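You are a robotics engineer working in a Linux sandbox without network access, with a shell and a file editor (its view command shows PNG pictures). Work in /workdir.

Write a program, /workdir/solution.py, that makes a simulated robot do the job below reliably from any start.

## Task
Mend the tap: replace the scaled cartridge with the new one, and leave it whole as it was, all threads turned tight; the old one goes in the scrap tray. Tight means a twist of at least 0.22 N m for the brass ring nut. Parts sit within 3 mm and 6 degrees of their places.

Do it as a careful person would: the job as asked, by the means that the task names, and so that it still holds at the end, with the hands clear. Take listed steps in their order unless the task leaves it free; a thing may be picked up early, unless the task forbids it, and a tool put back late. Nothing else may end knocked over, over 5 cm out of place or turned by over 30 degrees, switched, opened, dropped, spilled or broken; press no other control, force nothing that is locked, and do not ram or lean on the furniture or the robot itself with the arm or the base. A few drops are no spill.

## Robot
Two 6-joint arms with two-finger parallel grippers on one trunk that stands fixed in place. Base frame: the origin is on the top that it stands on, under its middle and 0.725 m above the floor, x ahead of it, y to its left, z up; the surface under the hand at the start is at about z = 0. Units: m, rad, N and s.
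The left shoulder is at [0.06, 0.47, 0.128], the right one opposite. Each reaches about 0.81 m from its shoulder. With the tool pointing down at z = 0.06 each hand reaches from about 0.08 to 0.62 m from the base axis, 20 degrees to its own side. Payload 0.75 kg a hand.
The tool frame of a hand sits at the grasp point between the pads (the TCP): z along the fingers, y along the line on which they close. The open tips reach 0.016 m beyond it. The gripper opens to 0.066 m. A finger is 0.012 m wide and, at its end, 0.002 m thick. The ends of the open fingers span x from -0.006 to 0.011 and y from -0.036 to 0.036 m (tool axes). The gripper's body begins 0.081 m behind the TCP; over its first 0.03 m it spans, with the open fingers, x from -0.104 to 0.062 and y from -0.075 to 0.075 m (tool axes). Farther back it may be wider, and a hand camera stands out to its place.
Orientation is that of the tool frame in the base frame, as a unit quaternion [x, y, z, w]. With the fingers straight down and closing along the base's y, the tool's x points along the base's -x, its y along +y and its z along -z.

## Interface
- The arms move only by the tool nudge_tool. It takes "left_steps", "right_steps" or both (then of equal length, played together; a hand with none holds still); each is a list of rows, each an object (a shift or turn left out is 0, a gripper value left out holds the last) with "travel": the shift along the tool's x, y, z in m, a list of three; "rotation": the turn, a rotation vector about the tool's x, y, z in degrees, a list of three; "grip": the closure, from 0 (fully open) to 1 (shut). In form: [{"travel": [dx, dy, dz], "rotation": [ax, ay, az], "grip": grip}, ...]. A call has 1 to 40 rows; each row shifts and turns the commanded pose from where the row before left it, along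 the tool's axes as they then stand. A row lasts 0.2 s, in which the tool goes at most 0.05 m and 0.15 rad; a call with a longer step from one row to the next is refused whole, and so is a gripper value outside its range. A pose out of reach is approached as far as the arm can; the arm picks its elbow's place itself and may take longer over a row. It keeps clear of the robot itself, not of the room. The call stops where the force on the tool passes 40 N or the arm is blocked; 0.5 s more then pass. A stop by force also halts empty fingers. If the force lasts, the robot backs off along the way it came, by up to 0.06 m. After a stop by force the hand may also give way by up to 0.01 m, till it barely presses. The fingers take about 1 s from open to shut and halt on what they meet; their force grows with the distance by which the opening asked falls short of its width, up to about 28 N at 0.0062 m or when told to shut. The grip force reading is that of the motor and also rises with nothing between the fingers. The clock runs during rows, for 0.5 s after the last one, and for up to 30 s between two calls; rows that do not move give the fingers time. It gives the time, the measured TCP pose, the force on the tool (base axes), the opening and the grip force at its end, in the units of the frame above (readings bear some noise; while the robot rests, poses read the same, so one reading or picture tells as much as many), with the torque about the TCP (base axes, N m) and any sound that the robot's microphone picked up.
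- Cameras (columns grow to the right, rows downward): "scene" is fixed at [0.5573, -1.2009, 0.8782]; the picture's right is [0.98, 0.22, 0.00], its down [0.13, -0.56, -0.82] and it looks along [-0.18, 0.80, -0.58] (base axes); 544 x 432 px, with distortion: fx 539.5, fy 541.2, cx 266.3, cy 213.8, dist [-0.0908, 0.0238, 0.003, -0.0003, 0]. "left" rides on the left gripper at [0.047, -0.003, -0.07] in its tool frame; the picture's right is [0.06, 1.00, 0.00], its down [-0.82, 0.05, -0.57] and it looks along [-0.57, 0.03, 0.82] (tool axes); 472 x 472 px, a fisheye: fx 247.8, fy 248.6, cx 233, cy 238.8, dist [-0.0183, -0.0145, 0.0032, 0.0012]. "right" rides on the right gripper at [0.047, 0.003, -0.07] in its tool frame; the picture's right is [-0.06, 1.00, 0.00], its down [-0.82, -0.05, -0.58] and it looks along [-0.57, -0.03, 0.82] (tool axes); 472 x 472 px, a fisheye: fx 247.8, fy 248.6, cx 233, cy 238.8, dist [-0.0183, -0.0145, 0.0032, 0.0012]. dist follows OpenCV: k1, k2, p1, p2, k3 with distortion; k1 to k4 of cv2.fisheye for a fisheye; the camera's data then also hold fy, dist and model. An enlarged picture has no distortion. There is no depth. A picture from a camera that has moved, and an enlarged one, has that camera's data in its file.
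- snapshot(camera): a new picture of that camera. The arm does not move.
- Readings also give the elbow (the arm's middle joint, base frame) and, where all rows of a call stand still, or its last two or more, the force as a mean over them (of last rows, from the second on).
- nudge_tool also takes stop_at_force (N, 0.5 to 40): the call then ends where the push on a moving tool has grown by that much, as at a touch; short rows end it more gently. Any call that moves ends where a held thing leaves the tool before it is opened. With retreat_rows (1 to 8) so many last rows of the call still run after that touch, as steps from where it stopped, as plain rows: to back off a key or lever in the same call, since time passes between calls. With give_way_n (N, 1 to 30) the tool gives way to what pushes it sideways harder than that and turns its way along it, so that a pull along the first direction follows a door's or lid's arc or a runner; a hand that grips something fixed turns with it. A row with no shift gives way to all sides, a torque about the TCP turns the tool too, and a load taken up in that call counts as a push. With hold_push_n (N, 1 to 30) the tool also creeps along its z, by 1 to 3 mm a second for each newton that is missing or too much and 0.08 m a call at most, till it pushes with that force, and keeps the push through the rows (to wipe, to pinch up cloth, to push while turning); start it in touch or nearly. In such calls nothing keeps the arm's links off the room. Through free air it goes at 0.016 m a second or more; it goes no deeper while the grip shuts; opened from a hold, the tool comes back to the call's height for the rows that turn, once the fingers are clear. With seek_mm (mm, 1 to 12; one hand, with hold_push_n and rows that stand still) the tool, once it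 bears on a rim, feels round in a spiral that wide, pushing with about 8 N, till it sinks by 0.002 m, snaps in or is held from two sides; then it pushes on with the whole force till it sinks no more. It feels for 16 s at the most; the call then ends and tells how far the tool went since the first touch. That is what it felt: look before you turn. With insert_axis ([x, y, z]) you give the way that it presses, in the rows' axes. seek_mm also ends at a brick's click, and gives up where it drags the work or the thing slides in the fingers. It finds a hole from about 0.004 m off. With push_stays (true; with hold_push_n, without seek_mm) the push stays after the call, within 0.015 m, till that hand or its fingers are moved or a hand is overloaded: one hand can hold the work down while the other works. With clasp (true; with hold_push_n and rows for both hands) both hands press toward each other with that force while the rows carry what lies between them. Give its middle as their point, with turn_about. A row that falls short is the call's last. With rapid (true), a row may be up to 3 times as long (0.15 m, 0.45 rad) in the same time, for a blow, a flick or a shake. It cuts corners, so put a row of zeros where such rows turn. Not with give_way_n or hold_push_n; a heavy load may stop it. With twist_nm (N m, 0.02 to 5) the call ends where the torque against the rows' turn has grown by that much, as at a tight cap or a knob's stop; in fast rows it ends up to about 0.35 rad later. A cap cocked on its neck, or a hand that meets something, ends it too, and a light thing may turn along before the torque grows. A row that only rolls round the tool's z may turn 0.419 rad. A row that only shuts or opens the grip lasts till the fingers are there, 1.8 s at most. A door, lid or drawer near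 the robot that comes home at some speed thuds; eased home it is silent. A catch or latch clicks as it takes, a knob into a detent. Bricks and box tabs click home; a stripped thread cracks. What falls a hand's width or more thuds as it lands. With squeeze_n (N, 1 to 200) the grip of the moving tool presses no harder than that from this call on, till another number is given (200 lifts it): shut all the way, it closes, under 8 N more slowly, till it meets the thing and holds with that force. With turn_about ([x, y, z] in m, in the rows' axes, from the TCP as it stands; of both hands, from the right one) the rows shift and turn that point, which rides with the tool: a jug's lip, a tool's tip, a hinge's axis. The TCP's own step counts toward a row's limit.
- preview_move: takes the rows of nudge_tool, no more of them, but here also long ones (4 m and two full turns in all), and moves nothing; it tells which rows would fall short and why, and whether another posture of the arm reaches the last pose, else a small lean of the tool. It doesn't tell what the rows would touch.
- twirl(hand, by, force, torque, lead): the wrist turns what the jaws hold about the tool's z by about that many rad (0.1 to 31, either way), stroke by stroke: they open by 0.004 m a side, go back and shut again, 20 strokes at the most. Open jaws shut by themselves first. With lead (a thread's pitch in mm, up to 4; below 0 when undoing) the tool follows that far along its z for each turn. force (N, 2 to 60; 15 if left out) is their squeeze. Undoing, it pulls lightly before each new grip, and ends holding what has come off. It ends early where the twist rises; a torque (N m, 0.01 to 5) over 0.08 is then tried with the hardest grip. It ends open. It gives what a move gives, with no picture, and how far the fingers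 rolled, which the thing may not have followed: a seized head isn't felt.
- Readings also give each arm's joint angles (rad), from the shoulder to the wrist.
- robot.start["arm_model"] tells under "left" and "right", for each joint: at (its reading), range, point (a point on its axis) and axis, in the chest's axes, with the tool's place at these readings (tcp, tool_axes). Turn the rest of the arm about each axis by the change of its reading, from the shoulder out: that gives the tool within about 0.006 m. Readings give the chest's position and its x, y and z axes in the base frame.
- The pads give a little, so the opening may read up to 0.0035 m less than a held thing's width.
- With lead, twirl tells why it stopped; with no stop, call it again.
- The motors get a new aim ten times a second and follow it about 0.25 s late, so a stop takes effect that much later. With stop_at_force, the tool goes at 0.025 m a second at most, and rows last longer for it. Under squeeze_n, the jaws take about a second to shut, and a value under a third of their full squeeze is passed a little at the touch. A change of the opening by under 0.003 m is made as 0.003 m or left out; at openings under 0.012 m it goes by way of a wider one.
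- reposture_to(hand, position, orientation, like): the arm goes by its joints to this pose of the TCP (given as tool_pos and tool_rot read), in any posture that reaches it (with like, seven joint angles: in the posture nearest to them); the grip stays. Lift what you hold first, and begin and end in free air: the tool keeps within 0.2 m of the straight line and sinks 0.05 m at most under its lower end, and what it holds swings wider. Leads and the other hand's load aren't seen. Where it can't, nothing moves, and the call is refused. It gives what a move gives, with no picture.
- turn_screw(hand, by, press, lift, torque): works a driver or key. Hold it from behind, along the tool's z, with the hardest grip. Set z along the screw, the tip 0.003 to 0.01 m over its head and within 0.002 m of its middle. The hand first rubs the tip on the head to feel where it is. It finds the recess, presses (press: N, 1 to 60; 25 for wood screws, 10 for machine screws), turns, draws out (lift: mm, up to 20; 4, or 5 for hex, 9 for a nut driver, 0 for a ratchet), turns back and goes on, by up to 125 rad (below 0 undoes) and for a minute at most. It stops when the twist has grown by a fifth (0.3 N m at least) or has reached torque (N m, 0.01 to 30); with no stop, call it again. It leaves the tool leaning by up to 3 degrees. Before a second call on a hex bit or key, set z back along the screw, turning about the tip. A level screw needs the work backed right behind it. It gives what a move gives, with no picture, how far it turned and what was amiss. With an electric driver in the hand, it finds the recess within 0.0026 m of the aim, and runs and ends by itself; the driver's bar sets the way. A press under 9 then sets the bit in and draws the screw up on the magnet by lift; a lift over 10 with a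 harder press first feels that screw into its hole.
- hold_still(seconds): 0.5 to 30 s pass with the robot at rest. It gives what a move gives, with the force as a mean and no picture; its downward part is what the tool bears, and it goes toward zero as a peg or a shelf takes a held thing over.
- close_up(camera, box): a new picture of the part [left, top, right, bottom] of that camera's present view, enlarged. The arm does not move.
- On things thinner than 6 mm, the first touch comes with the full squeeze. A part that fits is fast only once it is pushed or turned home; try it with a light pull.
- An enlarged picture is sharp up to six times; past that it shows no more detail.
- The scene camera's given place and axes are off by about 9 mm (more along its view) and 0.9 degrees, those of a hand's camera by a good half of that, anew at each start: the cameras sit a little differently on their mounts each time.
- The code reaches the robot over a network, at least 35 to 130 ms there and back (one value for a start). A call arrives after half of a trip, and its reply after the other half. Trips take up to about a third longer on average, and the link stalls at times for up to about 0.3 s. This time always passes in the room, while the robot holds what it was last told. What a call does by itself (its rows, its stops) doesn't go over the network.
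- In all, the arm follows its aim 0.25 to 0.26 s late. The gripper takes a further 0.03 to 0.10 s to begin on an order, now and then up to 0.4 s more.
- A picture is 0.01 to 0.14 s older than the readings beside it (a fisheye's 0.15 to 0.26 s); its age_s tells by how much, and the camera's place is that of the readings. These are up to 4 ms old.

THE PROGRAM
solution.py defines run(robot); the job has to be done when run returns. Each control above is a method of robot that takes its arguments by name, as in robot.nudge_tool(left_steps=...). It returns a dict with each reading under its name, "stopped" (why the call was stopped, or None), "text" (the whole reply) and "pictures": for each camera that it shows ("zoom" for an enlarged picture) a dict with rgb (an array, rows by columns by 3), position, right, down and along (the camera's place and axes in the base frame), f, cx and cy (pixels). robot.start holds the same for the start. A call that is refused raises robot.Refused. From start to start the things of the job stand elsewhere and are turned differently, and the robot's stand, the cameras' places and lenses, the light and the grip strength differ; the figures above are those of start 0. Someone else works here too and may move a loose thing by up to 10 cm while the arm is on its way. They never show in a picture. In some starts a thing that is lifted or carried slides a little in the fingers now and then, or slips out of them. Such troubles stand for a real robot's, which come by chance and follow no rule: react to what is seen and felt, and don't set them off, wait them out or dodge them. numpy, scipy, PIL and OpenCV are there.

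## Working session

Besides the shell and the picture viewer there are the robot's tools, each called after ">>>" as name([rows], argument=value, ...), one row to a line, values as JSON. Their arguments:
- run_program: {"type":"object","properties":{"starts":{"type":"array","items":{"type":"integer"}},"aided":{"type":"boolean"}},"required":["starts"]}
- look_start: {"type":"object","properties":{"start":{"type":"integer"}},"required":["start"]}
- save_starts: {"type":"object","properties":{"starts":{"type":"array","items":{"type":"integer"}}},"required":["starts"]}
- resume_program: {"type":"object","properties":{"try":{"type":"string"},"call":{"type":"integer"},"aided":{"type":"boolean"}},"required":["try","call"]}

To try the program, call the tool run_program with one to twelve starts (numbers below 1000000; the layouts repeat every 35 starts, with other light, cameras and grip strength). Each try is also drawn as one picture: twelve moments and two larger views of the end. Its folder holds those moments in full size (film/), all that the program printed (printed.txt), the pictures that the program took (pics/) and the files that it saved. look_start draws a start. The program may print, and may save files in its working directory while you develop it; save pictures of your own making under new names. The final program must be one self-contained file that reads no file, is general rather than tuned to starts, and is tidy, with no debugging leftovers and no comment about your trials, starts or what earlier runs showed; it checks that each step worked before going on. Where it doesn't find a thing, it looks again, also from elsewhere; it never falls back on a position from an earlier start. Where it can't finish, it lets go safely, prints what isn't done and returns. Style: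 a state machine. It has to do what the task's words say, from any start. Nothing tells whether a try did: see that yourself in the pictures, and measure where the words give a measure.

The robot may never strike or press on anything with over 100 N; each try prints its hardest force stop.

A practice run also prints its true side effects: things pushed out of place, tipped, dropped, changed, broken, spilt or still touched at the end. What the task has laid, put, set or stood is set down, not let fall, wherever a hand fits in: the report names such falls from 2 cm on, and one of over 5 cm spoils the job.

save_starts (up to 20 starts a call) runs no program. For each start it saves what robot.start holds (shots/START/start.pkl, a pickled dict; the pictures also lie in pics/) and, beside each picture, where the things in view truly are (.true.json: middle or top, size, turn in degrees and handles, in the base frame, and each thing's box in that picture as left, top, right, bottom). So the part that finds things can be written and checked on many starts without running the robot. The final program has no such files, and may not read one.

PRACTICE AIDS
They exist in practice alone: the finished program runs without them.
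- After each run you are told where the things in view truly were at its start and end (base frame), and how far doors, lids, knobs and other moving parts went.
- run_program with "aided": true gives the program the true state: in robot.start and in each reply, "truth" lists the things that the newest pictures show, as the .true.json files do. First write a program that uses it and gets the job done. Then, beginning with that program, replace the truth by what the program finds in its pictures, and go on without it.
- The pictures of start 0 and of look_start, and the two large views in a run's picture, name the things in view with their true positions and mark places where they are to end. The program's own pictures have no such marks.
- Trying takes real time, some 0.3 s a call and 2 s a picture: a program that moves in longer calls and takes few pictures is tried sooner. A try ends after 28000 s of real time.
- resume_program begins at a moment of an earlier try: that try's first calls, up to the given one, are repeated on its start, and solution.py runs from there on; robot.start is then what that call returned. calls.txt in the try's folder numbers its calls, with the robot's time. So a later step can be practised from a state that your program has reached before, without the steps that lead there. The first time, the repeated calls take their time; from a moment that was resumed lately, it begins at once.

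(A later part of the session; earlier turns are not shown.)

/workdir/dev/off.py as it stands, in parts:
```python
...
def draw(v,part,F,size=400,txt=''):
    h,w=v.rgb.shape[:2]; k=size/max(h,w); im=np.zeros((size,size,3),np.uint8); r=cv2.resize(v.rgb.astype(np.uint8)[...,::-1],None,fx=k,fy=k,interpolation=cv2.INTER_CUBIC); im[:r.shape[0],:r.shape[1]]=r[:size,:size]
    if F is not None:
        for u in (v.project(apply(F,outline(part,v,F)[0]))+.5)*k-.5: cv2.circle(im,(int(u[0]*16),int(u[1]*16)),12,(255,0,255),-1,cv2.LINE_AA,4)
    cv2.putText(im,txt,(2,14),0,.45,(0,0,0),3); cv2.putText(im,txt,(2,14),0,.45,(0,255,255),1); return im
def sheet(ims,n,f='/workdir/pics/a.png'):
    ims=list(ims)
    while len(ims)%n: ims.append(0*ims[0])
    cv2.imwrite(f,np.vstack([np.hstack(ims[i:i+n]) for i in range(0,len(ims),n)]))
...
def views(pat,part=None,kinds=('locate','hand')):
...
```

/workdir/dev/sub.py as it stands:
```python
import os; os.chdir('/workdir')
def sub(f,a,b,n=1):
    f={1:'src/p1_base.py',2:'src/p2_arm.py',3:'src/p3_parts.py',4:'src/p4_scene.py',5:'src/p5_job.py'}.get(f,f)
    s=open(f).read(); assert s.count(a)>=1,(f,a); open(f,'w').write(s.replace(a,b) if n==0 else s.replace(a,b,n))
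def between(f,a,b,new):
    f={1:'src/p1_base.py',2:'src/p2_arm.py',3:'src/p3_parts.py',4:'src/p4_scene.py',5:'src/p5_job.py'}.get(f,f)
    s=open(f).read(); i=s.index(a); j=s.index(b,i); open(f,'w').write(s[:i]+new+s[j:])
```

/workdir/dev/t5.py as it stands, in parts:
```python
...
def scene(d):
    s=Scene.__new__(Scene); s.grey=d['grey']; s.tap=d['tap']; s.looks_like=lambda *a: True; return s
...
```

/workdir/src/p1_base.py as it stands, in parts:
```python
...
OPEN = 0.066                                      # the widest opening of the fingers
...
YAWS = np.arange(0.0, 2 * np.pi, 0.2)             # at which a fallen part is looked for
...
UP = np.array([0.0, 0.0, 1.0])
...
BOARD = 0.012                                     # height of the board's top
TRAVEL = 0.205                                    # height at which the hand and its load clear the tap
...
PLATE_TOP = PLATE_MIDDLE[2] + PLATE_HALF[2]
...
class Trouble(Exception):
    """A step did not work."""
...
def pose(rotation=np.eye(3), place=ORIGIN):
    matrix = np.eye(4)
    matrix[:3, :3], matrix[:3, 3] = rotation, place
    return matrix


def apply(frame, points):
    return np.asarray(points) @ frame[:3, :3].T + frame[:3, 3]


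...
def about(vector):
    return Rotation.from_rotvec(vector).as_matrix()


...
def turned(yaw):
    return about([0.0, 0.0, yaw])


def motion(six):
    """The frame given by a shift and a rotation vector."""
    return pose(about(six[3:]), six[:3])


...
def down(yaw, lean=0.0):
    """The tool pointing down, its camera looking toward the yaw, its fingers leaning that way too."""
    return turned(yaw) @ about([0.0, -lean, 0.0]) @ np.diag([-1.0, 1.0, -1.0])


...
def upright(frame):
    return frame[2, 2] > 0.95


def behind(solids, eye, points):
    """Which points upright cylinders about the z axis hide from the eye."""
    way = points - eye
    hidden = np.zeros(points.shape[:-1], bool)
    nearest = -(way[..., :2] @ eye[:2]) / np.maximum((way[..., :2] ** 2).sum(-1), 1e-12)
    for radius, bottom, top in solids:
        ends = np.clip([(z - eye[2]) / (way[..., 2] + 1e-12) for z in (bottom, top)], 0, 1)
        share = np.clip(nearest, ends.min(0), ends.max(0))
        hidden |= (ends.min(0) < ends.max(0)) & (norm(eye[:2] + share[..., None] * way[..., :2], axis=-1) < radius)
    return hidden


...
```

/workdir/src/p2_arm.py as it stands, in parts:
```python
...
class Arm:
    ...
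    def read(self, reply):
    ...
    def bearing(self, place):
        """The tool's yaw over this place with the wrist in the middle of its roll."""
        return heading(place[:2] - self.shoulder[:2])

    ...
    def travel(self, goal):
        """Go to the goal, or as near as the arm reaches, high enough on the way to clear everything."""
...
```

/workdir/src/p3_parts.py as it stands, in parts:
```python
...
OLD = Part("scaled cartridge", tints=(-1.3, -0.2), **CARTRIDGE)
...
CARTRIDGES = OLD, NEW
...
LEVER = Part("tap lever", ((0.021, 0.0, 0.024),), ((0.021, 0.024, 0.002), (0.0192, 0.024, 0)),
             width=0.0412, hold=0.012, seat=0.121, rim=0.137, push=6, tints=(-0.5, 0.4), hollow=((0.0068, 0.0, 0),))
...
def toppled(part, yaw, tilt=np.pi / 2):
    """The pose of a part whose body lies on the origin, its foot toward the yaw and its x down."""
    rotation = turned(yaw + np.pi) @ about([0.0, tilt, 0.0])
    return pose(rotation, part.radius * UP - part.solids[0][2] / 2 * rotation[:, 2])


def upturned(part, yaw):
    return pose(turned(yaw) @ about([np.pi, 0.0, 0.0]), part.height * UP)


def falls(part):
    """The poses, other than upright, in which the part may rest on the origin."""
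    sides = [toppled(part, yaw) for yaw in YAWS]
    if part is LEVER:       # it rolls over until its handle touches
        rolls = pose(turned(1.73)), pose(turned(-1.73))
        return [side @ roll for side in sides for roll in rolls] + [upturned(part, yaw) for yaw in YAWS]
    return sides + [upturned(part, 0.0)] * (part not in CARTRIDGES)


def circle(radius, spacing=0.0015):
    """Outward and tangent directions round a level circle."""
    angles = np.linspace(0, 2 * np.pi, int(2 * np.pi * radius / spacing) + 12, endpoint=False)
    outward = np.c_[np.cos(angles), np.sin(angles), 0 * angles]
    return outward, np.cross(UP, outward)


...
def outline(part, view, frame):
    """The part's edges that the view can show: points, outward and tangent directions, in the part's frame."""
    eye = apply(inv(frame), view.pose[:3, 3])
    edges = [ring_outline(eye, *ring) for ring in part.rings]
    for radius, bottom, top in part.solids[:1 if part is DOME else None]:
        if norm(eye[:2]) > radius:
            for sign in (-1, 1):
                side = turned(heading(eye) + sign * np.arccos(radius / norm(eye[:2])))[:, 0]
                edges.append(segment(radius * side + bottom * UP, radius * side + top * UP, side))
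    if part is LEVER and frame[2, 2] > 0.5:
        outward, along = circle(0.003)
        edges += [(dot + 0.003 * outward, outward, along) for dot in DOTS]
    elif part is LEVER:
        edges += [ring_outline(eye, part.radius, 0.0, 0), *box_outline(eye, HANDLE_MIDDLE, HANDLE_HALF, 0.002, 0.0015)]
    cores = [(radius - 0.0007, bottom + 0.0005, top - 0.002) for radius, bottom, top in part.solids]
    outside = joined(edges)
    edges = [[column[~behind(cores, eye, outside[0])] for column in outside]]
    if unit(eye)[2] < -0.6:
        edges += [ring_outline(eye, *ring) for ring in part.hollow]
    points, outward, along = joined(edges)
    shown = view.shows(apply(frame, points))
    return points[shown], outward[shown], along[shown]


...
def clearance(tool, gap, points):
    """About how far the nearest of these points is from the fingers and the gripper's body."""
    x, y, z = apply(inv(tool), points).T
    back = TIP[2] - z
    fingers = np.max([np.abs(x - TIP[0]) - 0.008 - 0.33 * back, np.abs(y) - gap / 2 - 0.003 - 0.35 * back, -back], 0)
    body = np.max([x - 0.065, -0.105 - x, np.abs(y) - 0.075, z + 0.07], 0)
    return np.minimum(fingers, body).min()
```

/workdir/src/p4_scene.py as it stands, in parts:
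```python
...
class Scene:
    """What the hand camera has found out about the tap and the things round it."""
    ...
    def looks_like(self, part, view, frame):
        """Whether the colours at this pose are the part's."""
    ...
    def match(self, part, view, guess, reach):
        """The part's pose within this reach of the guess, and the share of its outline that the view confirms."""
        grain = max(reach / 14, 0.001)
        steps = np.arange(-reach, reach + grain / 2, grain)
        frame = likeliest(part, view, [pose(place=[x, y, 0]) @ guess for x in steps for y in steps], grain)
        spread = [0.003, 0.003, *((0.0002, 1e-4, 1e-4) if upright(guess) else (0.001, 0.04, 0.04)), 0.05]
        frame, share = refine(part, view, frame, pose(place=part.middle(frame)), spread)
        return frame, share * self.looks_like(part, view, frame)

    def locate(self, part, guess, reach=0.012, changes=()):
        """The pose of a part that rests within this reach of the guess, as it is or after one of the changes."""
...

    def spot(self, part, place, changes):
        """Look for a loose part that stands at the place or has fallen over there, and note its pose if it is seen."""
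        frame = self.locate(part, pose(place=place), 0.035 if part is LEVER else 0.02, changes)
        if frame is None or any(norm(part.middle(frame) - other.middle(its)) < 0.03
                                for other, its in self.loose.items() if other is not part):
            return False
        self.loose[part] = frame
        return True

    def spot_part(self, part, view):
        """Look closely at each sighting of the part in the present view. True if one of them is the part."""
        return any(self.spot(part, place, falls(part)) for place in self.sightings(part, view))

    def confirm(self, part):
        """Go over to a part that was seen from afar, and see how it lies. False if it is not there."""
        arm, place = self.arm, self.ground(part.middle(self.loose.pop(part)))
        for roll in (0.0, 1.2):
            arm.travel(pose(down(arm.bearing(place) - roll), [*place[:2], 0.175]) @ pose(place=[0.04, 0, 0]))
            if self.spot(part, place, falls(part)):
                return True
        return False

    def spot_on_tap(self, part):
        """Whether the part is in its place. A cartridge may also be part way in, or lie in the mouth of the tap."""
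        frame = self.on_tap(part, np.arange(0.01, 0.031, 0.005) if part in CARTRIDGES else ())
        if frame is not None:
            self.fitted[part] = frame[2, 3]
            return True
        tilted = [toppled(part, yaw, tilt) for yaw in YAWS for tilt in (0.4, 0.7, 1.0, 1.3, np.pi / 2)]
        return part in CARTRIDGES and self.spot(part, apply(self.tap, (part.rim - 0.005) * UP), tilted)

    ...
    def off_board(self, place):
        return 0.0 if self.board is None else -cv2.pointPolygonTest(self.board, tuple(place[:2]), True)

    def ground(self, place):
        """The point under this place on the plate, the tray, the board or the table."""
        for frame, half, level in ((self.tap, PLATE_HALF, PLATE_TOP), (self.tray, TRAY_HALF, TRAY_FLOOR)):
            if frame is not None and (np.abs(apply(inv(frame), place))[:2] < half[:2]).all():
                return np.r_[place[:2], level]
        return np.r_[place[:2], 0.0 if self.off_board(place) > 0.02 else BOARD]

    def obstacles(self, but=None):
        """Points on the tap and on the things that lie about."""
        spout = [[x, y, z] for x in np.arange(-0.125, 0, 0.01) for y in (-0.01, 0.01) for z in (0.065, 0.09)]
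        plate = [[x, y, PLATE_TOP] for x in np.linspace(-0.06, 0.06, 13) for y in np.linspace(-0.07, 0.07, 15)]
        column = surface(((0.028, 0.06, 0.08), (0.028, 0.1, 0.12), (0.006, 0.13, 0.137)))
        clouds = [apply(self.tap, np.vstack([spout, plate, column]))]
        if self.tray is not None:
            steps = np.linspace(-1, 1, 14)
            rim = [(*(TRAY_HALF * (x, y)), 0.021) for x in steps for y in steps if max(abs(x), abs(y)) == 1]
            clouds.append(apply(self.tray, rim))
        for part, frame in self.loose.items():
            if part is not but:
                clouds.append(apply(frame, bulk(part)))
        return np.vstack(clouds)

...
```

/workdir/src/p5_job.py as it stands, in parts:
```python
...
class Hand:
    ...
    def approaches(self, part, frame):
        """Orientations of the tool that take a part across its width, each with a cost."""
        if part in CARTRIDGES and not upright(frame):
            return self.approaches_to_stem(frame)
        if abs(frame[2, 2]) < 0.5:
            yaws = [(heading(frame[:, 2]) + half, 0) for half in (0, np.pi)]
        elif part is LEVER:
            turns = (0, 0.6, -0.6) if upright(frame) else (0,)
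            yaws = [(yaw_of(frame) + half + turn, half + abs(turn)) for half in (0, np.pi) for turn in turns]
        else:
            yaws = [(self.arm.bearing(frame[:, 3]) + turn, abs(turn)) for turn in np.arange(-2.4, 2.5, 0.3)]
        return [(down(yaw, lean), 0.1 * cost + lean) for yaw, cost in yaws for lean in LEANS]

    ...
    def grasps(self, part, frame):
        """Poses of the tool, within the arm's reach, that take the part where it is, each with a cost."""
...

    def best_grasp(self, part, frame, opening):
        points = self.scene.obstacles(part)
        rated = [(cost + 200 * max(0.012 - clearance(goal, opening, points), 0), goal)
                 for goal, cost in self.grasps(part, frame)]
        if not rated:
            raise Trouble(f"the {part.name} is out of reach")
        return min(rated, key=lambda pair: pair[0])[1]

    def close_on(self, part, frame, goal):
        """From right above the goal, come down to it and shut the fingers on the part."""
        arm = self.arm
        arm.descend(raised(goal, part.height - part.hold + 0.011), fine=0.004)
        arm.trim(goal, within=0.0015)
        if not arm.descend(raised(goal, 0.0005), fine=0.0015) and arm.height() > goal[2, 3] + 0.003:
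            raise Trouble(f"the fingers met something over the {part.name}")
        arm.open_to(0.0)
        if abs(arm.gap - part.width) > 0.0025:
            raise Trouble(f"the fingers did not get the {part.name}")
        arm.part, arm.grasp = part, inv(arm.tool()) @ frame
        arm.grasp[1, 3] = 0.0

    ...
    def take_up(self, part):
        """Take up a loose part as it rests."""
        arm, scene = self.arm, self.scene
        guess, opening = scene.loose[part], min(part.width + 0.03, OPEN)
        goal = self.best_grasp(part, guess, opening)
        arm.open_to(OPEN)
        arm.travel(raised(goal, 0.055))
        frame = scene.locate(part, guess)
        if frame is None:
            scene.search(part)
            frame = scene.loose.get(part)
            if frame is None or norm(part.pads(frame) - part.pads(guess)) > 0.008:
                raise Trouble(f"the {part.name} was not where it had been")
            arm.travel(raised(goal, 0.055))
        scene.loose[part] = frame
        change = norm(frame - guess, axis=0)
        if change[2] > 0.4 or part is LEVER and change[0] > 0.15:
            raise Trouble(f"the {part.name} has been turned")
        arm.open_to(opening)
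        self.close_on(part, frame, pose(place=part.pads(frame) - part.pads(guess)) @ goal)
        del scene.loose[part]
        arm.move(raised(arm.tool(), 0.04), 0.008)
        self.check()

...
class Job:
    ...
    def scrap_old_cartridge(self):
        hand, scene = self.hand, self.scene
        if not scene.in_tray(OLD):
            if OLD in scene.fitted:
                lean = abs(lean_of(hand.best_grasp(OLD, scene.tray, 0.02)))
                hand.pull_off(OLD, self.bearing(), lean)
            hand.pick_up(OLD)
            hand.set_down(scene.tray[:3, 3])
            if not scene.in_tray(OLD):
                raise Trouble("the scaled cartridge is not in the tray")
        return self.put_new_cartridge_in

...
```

>>> run_program(starts=[0,9,28], aided=true)

```text
start 0: the program ran to its end; ended at 809 s after 356 calls; force stops 0; side effects: none; picture: runs/032_start0/film.png
truly, at the start (base frame, m): mixer tap body middle [0.397, -0.315, 0.06], turned -90.0 degrees; new cartridge middle [0.294, -0.113, 0.044], turned 10.0 degrees; chrome dome middle [0.429, -0.316, 0.109], turned -90.0 degrees; tap lever middle [0.402, -0.315, 0.133], turned -90.0 degrees; scrap tray top [0.122, -0.102, 0.016], turned -46.0 degrees; utility room door lever middle [0.416, 0.479, 0.296], turned to -0.0 degrees (shut 0.0, open 40.0); plumbing board middle [0.331, -0.248, 0.006], turned -46.0 degrees; utility room door middle [0.613, 0.69, 0.274], turned to 88.0 degrees (shut 0.0, open 100.0); scrap tray middle [0.122, -0.102, 0.025], turned -46.0 degrees; tap leaflet middle [0.541, -0.052, 0.133], turned -45.0 degrees
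truly, at the end (base frame, m): mixer tap body middle [0.397, -0.315, 0.06], turned -90.0 degrees; new cartridge middle [0.294, -0.113, 0.044], turned 10.0 degrees; brass ring nut middle [0.428, -0.316, 0.106], turned -90.0 degrees; chrome dome middle [0.428, -0.316, 0.109], turned -90.0 degrees; tap lever middle [0.4, -0.526, 0.028], turned -22.0 degrees; scaled cartridge middle [0.428, -0.316, 0.105], turned -90.0 degrees; scrap tray top [0.122, -0.102, 0.016], turned -46.0 degrees; utility room door lever middle [0.416, 0.479, 0.296], turned to -0.0 degrees (shut 0.0, open 40.0); plumbing board middle [0.331, -0.248, 0.006], turned -46.0 degrees; tap leaflet middle [0.584, -0.012, 0.133], turned -42.0 degrees; utility room door middle [0.613, 0.69, 0.274], turned to 88.0 degrees (shut 0.0, open 100.0)
truly, parts that move: utility room door lever turns from 0 (shut) to 40 (open) degrees: -0 at the start, -0 to -0 on the way, -0 at the end; utility room door turns from 0 (shut) to 100 (open) degrees: 88 at the start, 88 to 88 on the way, 88 at the end
Not done: the step 'take lever off' and all after it, because the tap lever was not where it had been.

start 9: the program ran to its end; ended at 643 s after 301 calls; force stops 0; side effects: none; picture: runs/032_start9/film.png
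truly, at the start (base frame, m): mixer tap body middle [0.253, -0.25, 0.06], turned -103.0 degrees; new cartridge middle [0.297, -0.114, 0.044], turned -52.0 degrees; chrome dome middle [0.284, -0.257, 0.109], turned -103.0 degrees; tap lever middle [0.258, -0.251, 0.133], turned -103.0 degrees; scrap tray top [0.261, 0.066, 0.016], turned -88.0 degrees; plumbing board middle [0.32, -0.182, 0.006], turned -88.0 degrees; tap leaflet middle [0.595, -0.15, 0.133], turned -90.0 degrees
truly, at the end (base frame, m): mixer tap body middle [0.253, -0.25, 0.06], turned -103.0 degrees; new cartridge middle [0.297, -0.114, 0.044], turned -52.0 degrees; brass ring nut middle [0.284, -0.257, 0.106], turned -103.0 degrees; chrome dome middle [0.284, -0.257, 0.109], turned -103.0 degrees; tap lever middle [0.285, -0.367, 0.034], turned -12.0 degrees; scaled cartridge middle [0.284, -0.257, 0.105], turned -103.0 degrees; scrap tray top [0.261, 0.066, 0.016], turned -88.0 degrees; plumbing board middle [0.32, -0.182, 0.006], turned -88.0 degrees; scrap tray middle [0.261, 0.066, 0.025], turned -88.0 degrees; tap leaflet middle [0.684, -0.135, 0.133], turned -69.0 degrees
Not done: the step 'take lever off' and all after it, because the tap lever was not where it had been.

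start 28: the program ran to its end; ended at 350 s after 203 calls; force stops 0; side effects: none; picture: runs/032_start28/film.png
truly, at the start (base frame, m): mixer tap body middle [0.324, -0.064, 0.06], turned -87.0 degrees; new cartridge middle [0.369, 0.103, 0.044], turned -36.0 degrees; chrome dome middle [0.356, -0.063, 0.109], turned -87.0 degrees; tap lever middle [0.329, -0.064, 0.133], turned -87.0 degrees; scrap tray top [0.216, 0.134, 0.016], turned -68.0 degrees; plumbing board middle [0.294, -0.075, 0.006], turned -84.0 degrees; scrap tray middle [0.216, 0.134, 0.025], turned -68.0 degrees; tap leaflet middle [0.595, -0.043, 0.133], turned -91.0 degrees
truly, at the end (base frame, m): mixer tap body middle [0.324, -0.064, 0.06], turned -87.0 degrees; new cartridge middle [0.369, 0.103, 0.044], turned -36.0 degrees; chrome dome middle [0.356, -0.062, 0.109], turned -87.0 degrees; tap lever middle [0.278, -0.163, 0.024], turned 30.0 degrees; scaled cartridge middle [0.356, -0.062, 0.105], turned -87.0 degrees; scrap tray top [0.216, 0.134, 0.016], turned -68.0 degrees; plumbing board middle [0.294, -0.074, 0.006], turned -84.0 degrees; scrap tray middle [0.216, 0.134, 0.025], turned -68.0 degrees; tap leaflet middle [0.595, -0.043, 0.133], turned -91.0 degrees
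Not done: the step 'take lever off' and all after it, because the fingers met something over the tap lever.
```

```bash
cd /workdir && for s in 0 9 28; do echo == $s; tools/lc 032 $s 80 | grep -vE "hand|touch|injected|pull|HEARD" | cut -c1-105 | head -42; done
```

```text
== 0
86 === DROP LEVER 
(8x) 110 locate LEVER None 0.46 TRUE at [-28.8 -210.1 28.] tilt 157 
111 locate LEVER [-31.5 -183.6 32.1] yaw 144.6 0.51 err [0.1 -2.7 0.4] tilt 87/157 
(8x) 129 locate LEVER None 0.3 TRUE at [-28.8 -210.1 28.] tilt 157 
130 locate LEVER [152.7 123. 23.5] yaw -39.5 0.63 err [198.3 357.1 -9.1] tilt 91/157 
(1x) 133 locate LEVER None 0.35 TRUE at [-28.8 -210.1 28.] tilt 157 
137 locate LEVER [166.2 104.2 21.4] yaw 60.3 0.64 err [172.6 322.2 -12.9] tilt 93/157 
(5x) 151 locate LEVER None 0.37 TRUE at [-28.8 -210.1 28.] tilt 157 
152 locate LEVER [193.6 153.3 22.2] yaw -76.8 0.6 err [199.2 353.5 -11.1] tilt 94/157 
(2x) 159 locate LEVER None 0.37 TRUE at [-28.8 -210.1 28.] tilt 157 
163 locate LEVER [17.2 240. 21.] yaw -151.1 0.64 err [50. 478.6 -11.3] tilt 90/157 
(1x) 166 locate LEVER None 0.36 TRUE at [-28.8 -210.1 28.] tilt 157 
170 locate LEVER [49.5 219.3 21.9] yaw 21.8 0.7 err [94.5 401.4 -13.2] tilt 96/157 
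170 TROUBLE the LEVER was not where it had been gap 0.066 
(3x) 185 locate LEVER None 0.43 TRUE at [-28.7 -210. 28.] tilt 157 
186 locate LEVER [190.6 109.8 20.9] yaw 137.7 0.51 err [251.5 326.5 -11.2] tilt 90/157 
(5x) 198 locate LEVER None 0.38 TRUE at [-28.7 -210. 28.] tilt 157 
201 locate LEVER [69.5 239.8 23.1] yaw 24.4 0.55 err [120.8 424.1 -9.7] tilt 95/157 
(1x) 204 locate LEVER None 0.44 TRUE at [-28.7 -210. 28.] tilt 157 
208 locate LEVER [70.6 239.2 22.3] yaw 20.9 0.63 err [122. 423.6 -10.6] tilt 96/157 
208 TROUBLE the LEVER was not where it had been gap 0.066 
(7x) 229 locate LEVER None 0.28 TRUE at [-28.9 -210.2 28.] tilt 157 
232 locate LEVER [91.2 232.6 23.3] yaw 88.3 0.57 err [97.7 445.7 -10.6] tilt 96/157 
(1x) 235 locate LEVER None 0.36 TRUE at [-28.9 -210.2 28.] tilt 157 
239 locate LEVER [75.2 242. 24.9] yaw 18.2 0.61 err [127.1 427. -8.5] tilt 97/157 
249 TROUBLE the fingers met something over the LEVER gap 0.066 
(16x) 288 locate LEVER None 0.38 TRUE at [-28.8 -210.2 28.] tilt 157 
289 locate LEVER [-447.1 289.5 20.6] yaw 77.4 0.55 err [-387.6 488. -9.7] tilt 90/157 
(3x) 298 locate LEVER None 0.09 TRUE at [-28.8 -210.2 28.] tilt 157 
299 locate LEVER [-26.3 15.8 64.2] yaw 93.9 0.51 err [-21.3 214. 34.4] tilt 90/157 
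(4x) 311 locate LEVER None 0.33 TRUE at [-28.8 -210.2 28.] tilt 157 
312 locate LEVER [179.1 151.4 23.4] yaw -33.8 0.62 err [226.9 384.2 -9.6] tilt 93/157 
(3x) 322 locate LEVER None 0.42 TRUE at [-28.8 -210.2 28.] tilt 157 
325 locate LEVER [211.7 124.9 20.4] yaw 148.6 1.0 err [273.9 337.8 -11.1] tilt 86/157 
(1x) 328 locate LEVER None 0.44 TRUE at [-28.8 -210.2 28.] tilt 157 
332 locate LEVER [230.8 148.1 20.9] yaw 45.3 0.63 err [280.9 330.5 -11.9] tilt 92/157 
332 TROUBLE the LEVER was not where it had been gap 0.066 
(2x) 346 locate LEVER None 0.3 TRUE at [-29. -210. 28.] tilt 157 
347 locate LEVER [201.5 163.9 21.6] yaw -31.2 0.57 err [246.9 397.6 -11.2] tilt 92/157 
350 locate LEVER [205.2 165.4 23.7] yaw -22.3 0.63 err [253. 397.7 -9.8] tilt 95/157 
350 TROUBLE the LEVER was not where it had been gap 0.066 
356 end cpu 329 drag [2.6 2.9 3.2] 
== 9
(2x) 86 locate LEVER None 0.36 TRUE at [26.4 -106.1 34.] tilt 31 
87 locate LEVER [252.7 -0.2 23.] yaw 80.5 0.62 err [273.3 41.5 -16.6] tilt 96/31 
90 locate LEVER [247. -5.1 22.2] yaw 96.6 0.7 err [265.3 33.5 -16.4] tilt 91/31 
(1x) 95 locate LEVER None 0.19 TRUE at [26.4 -106.1 34.] tilt 31 
99 locate LEVER [214.1 175.2 19.7] yaw -152.5 0.59 err [269.6 249.7 -17.4] tilt 85/31 
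(4x) 111 locate LEVER None 0.2 TRUE at [26.4 -106.1 34.] tilt 31 
112 locate LEVER [322.2 -54.3 23.5] yaw -137.6 0.61 err [276.7 -3.3 -16.4] tilt 99/31 
115 locate LEVER [291. -14.6 22.4] yaw 72.0 0.62 err [305.9 14.4 -17.] tilt 96/31 
115 TROUBLE the LEVER was not where it had been gap 0.066 
(2x) 129 locate LEVER None 0.34 TRUE at [26.2 -106.4 34.] tilt 31 
130 locate LEVER [190.9 198.6 19.6] yaw -158.5 0.64 err [250.1 280.2 -18.5] tilt 87/31 
(7x) 147 locate LEVER None 0.21 TRUE at [26.2 -106.4 34.] tilt 31 
148 locate LEVER [317.4 -42.2 22.6] yaw -41.7 0.56 err [325.9 0.4 -16.9] tilt 97/31 
151 locate LEVER [303.1 8.3 23.7] yaw 97.0 0.66 err [325. 39. -15.4] tilt 93/31 
151 TROUBLE the LEVER was not where it had been gap 0.066 
(3x) 166 locate LEVER None 0.44 TRUE at [26.2 -106.4 34.] tilt 31 
167 locate LEVER [324. 10.9 21.] yaw 119.9 0.68 err [345.1 33.2 -17.2] tilt 88/31 
170 locate LEVER [323.4 11.4 22.1] yaw 119.1 0.69 err [344.8 34.4 -16.] tilt 89/31 
170 TROUBLE the LEVER was not where it had been gap 0.066 
(8x) 194 locate LEVER None 0.21 TRUE at [26.3 -106.6 34.] tilt 31 
197 locate LEVER [255.9 212. 22.1] yaw 30.2 0.67 err [290.5 281.4 -16.4] tilt 93/31 
(2x) 204 locate LEVER None 0.34 TRUE at [26.3 -106.6 34.] tilt 31 
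208 locate LEVER [253.8 218.2 20.] yaw -2.8 0.64 err [288.2 287.3 -18.3] tilt 87/31 
(8x) 226 locate LEVER None 0.34 TRUE at [26.3 -106.6 34.] tilt 31 
227 locate LEVER [312. 97.3 20.1] yaw 134.5 0.61 err [353.2 116.8 -17.7] tilt 84/31 
230 locate LEVER [356.9 40.7 -0.1] yaw -71.5 0.59 err [354.3 90. -22.1] tilt 0/31 
230 TROUBLE the LEVER was not where it had been gap 0.066 
(27x) 291 locate LEVER None 0.06 TRUE at [26. -106.3 34.] tilt 31 
292 locate LEVER [161.9 358.3 21.6] yaw 112.8 1.0 err [273.1 418.4 -17.3] tilt 93/31 
295 locate LEVER [174.8 375.4 22.4] yaw 94.2 0.63 err [289. 437.5 -17.3] tilt 98/31 
295 TROUBLE the LEVER was not where it had been gap 0.066 
301 end cpu 212 drag [3.1 3.3 3.5] 
== 28
81 locate LEVER [-94.9 -72.9 11.9] yaw 116.7 0.58 err [0.2 -0.3 -0.1] tilt 0/0 
(1x) 84 locate LEVER None 0.49 TRUE at [-83. -96.7 24.] tilt 0 
88 locate LEVER [-95.1 -72.4 11.9] yaw 116.6 0.78 err [0. 0.2 -0.1] tilt 0/0 
94 locate LEVER [-94.9 -72.8 10.9] yaw 116.4 0.57 err [0.1 -0.2 -1.1] tilt 0/0 
105 TROUBLE the fingers met something over the LEVER gap 0.0645 
117 locate LEVER [-95.2 -71.9 10.4] yaw 116.3 0.61 err [-0. -0.4 -1.6] tilt 0/0 
126 TROUBLE the fingers met something over the LEVER gap 0.0648 
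138 locate LEVER [-95. -71.7 10.] yaw 116.4 0.56 err [0.2 -0.2 -2.] tilt 0/0 
151 TROUBLE the fingers met something over the LEVER gap 0.0645 
163 locate LEVER [-95.1 -71.5 9.8] yaw 116.3 0.62 err [0.3 0.2 -2.2] tilt 0/0 
172 TROUBLE the fingers met something over the LEVER gap 0.0653 
184 locate LEVER [-95. -71.5 9.8] yaw 116.5 0.6 err [0.4 0.2 -2.2] tilt 0/0 
196 TROUBLE the fingers met something over the LEVER gap 0.064 
203 end cpu 5 drag [2.6 3.6 3.9] 
```

```bash
cd /workdir; tools/vw 032 0:111,130,137,170,208,299,350 9:86,90,99 28:88,94; tools/tr 032 28 101 105;  tools/tr 032 28 124 126
```

```text
101 descen/steer -113.3 42.5 47.9 F -1 1 2 tz-8 r-132 g65.9
102 trim/steer -112.9 41.5 48.2 F -1 1 2 tz17 r-132 g65.9
103 trim/steer -114.0 38.6 46.8 F -4 3 1 tz-7 r-132 g65.9
104 trim/steer -113.5 38.5 46.6 F -6 3 1 tz2 r-131 g65.9
105 descen/steer -112.5 38.3 41.5 F -14 0 11 tz-33 r-134 g64.5
124 descen/steer -112.3 40.3 49.2 F -0 1 3 tz5 r-132 g65.9
125 descen/steer -112.2 40.1 45.8 F 1 1 4 tz-10 r-133 g65.9
126 descen/steer -111.6 40.0 42.4 F -10 1 13 tz-38 r-136 g64.8
```

View /workdir/pics/a.png

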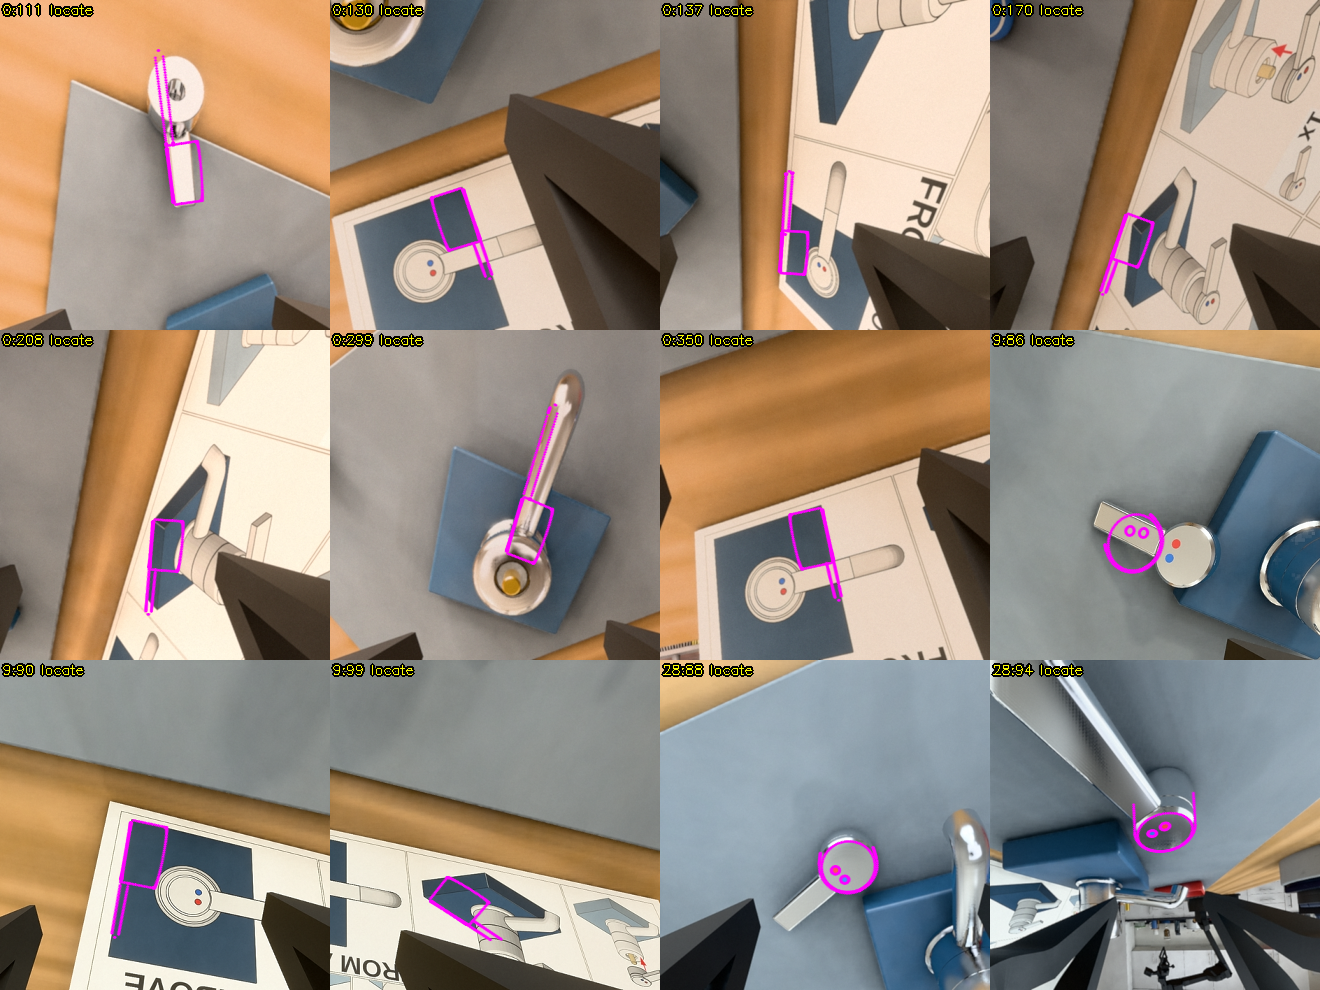

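```bash
cd /workdir && cat > /tmp/e.py <<'E'
exec(open('/workdir/dev/sub.py').read())
between(3,'def upturned','def circle','''def falls(part):
    """The poses, other than upright, in which the part may come to rest on the origin."""
    sides, upturned = [toppled(part, yaw) for yaw in YAWS], pose(about([np.pi, 0.0, 0.0]), part.height * UP)
    if part is not LEVER:
        return sides + [upturned] * (part not in CARTRIDGES)
    propped = [motion([0, 0, 0.01, 0, tilt, 0]) @ face for tilt in (-0.45, 0.45) for face in (pose(), upturned)]
    return ([side @ pose(turned(roll)) for side in sides for roll in (-1.73, 1.73)]
            + [pose(turned(yaw)) @ rest for rest in (upturned, *propped) for yaw in YAWS])


''')
sub(3,'''    elif part is LEVER:
        edges += [ring_outline''','''    if part is LEVER and not upright(frame):
        edges += [ring_outline''')
sub(1,'''def behind(''','''def on_side(frame):
    return abs(frame[2, 2]) < 0.5


def behind(''')
sub(5,'if abs(frame[2, 2]) < 0.5:','if on_side(frame):')
between(4,'    def spot(self','    def spot_part','''    def plausible(self, part, frame):
        """Whether the part can be there. Seen from its side, a flat part looks like many a thing off the board."""
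        middle = part.middle(frame)
        if on_side(frame) and part not in CARTRIDGES and (self.off_board(middle) > 0 or middle[2] > 0.05):
            return False
        return all(other is part or norm(middle - other.middle(its)) > 0.03 for other, its in self.loose.items())

    def spot(self, part, place, changes):
        """Look for a loose part that stands at the place or has fallen over there, and note its pose if it is seen."""
        frame = self.locate(part, pose(place=place), 0.035 if part is LEVER else 0.02, changes)
        if frame is not None:
            self.loose[part] = frame
        return frame is not None

''')
sub(4,'return frame, share * self.looks_like(part, view, frame)','return frame, share * (self.looks_like(part, view, frame) and self.plausible(part, frame))')
between(4,'    def confirm','    def spot_on_tap','''    def confirm(self, part):
        """Go over to a part that was seen from afar, and see how it lies. False if it is not there."""
        arm, middle = self.arm, part.middle(self.loose[part])
        for roll in (0.0, 1.2):
            arm.travel(pose(down(arm.bearing(middle) - roll), [*middle[:2], TRAVEL]) @ pose(place=[0.05, 0, 0]))
            if self.spot(part, self.ground(middle), falls(part)) and norm(part.middle(self.loose[part]) - middle) < 0.025:
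                return True
        del self.loose[part]
        return False

''')
sub(4,'''        plate = [[x, y, PLATE_TOP] for x in np.linspace(-0.06, 0.06, 13) for y in np.linspace(-0.07, 0.07, 15)]
''','''        plate = list(product(np.linspace(-0.06, 0.06, 13), np.linspace(-0.07, 0.07, 15), (0.02, 0.03, PLATE_TOP)))
''')
between(5,'    def best_grasp','    def close_on','''    def best_grasp(self, part, frame):
        """The tool's pose and the fingers' opening that keep clearest of all else."""
        points = self.scene.obstacles(part)
        rated = [(cost - 10 * opening + 200 * max(0.012 - clearance(goal, opening, points), 0), goal, opening)
                 for goal, cost in self.grasps(part, frame)
                 for opening in np.minimum(part.width + np.array([0.012, 0.03]), OPEN)]
        if not rated:
            raise Trouble(f"the {part.name} is out of reach")
        return min(rated, key=lambda rating: rating[0])[1:]

''')
sub(5,'''        guess, opening = scene.loose[part], min(part.width + 0.03, OPEN)
        goal = self.best_grasp(part, guess, opening)
''','''        guess = scene.loose[part]
        goal, opening = self.best_grasp(part, guess)
''')
sub(5,'hand.best_grasp(OLD, scene.tray, 0.02)))','hand.best_grasp(OLD, scene.tray)[0]))')
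E
python /tmp/e.py; cat > dev/t6.py <<'E'
import sys,os
os.environ['OMP_NUM_THREADS']=os.environ['OPENBLAS_NUM_THREADS']='1'
exec(open('/workdir/dev/off.py').read()); exec(open('/workdir/src/p4_scene.py').read())
from multiprocessing import Pool
cv2.setNumThreads(0)
D=[d for pat in ('032_start[09]','031_start28') for d in views(pat,LEVER,('locate','shot')) if d['true'] is not None and d['true'][2]>5 and (d['kind']=='shot' or norm((d['G'][:3,3]-d['true'][0])[:2])<.04)]
D=D[:7]+D[-9:]
def one(i):
    d=D[i]; s=Scene.__new__(Scene); s.grey=d['grey']; s.tap=d['tap']; s.plausible=lambda *a: True; t=d['true']; G=d['G'] if d['kind']=='locate' else pose(place=[*t[0][:2],BOARD])
    F,sh=max([s.match(LEVER,d['v'],G@c,.035) for c in falls(LEVER)],key=lambda r:r[1])
    return f"{d['id']} {t[2]} -> {np.degrees(np.arccos(F[2,2])):.0f} {sh:.2f} err {(apply(F,[-.027,0,.012])-t[0])*1000} z {G[2,3]}",F
R=Pool().map(one,range(len(D)))
for r in R: print(r[0])
sheet([draw(d['v'],LEVER,r[1],260,d['id']) for d,r in zip(D,R)][:15],5)
E
time python dev/t6.py
```

```text
032/0:97 157 -> 157 0.59 err [-23.01 -42.46 -22.14] z 0.0
032/0:102 157 -> 157 0.62 err [-24.21 -41.85 -21.15] z 0.0
032/0:103 157 -> 91 0.45 err [20.62 38.82  0.85] z 0.012
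032/0:106 157 -> 156 0.52 err [-26.73 -38.23 -21.3 ] z 0.0
032/0:107 157 -> 154 0.41 err [-18.55 -36.73  -7.9 ] z 0.012
032/0:110 157 -> 156 0.56 err [-23.21 -42.1  -23.1 ] z 0.0
032/0:111 157 -> 87 0.51 err [ 0.09 -2.7   0.41] z 0.012
032/9:249 31 -> 90 0.44 err [-21.74  43.36  -4.56] z 0.012
032/9:263 31 -> 27 0.45 err [  0.93  -4.82 -10.45] z 0.012
032/9:270 31 -> 29 0.50 err [  1.3   -7.18 -11.58] z 0.012
032/9:273 31 -> 152 0.69 err [ 0.13 -5.59 -9.49] z 0.012
032/9:276 31 -> 91 0.61 err [  8.69 -50.71  -5.28] z 0.012
032/9:282 31 -> 30 0.59 err [ -1.68  -5.11 -10.31] z 0.012
032/9:288 31 -> 29 0.37 err [  7.47  -8.56 -13.47] z 0.012
031/28:132 154 -> 154 0.65 err [-0.4  -0.35  0.41] z 0.012
031/28:134 154 -> 155 0.60 err [ -3.23 -48.61 -24.24] z 0.012
real	1m20.449s
user	2m32.035s
sys	0m0.492s
```

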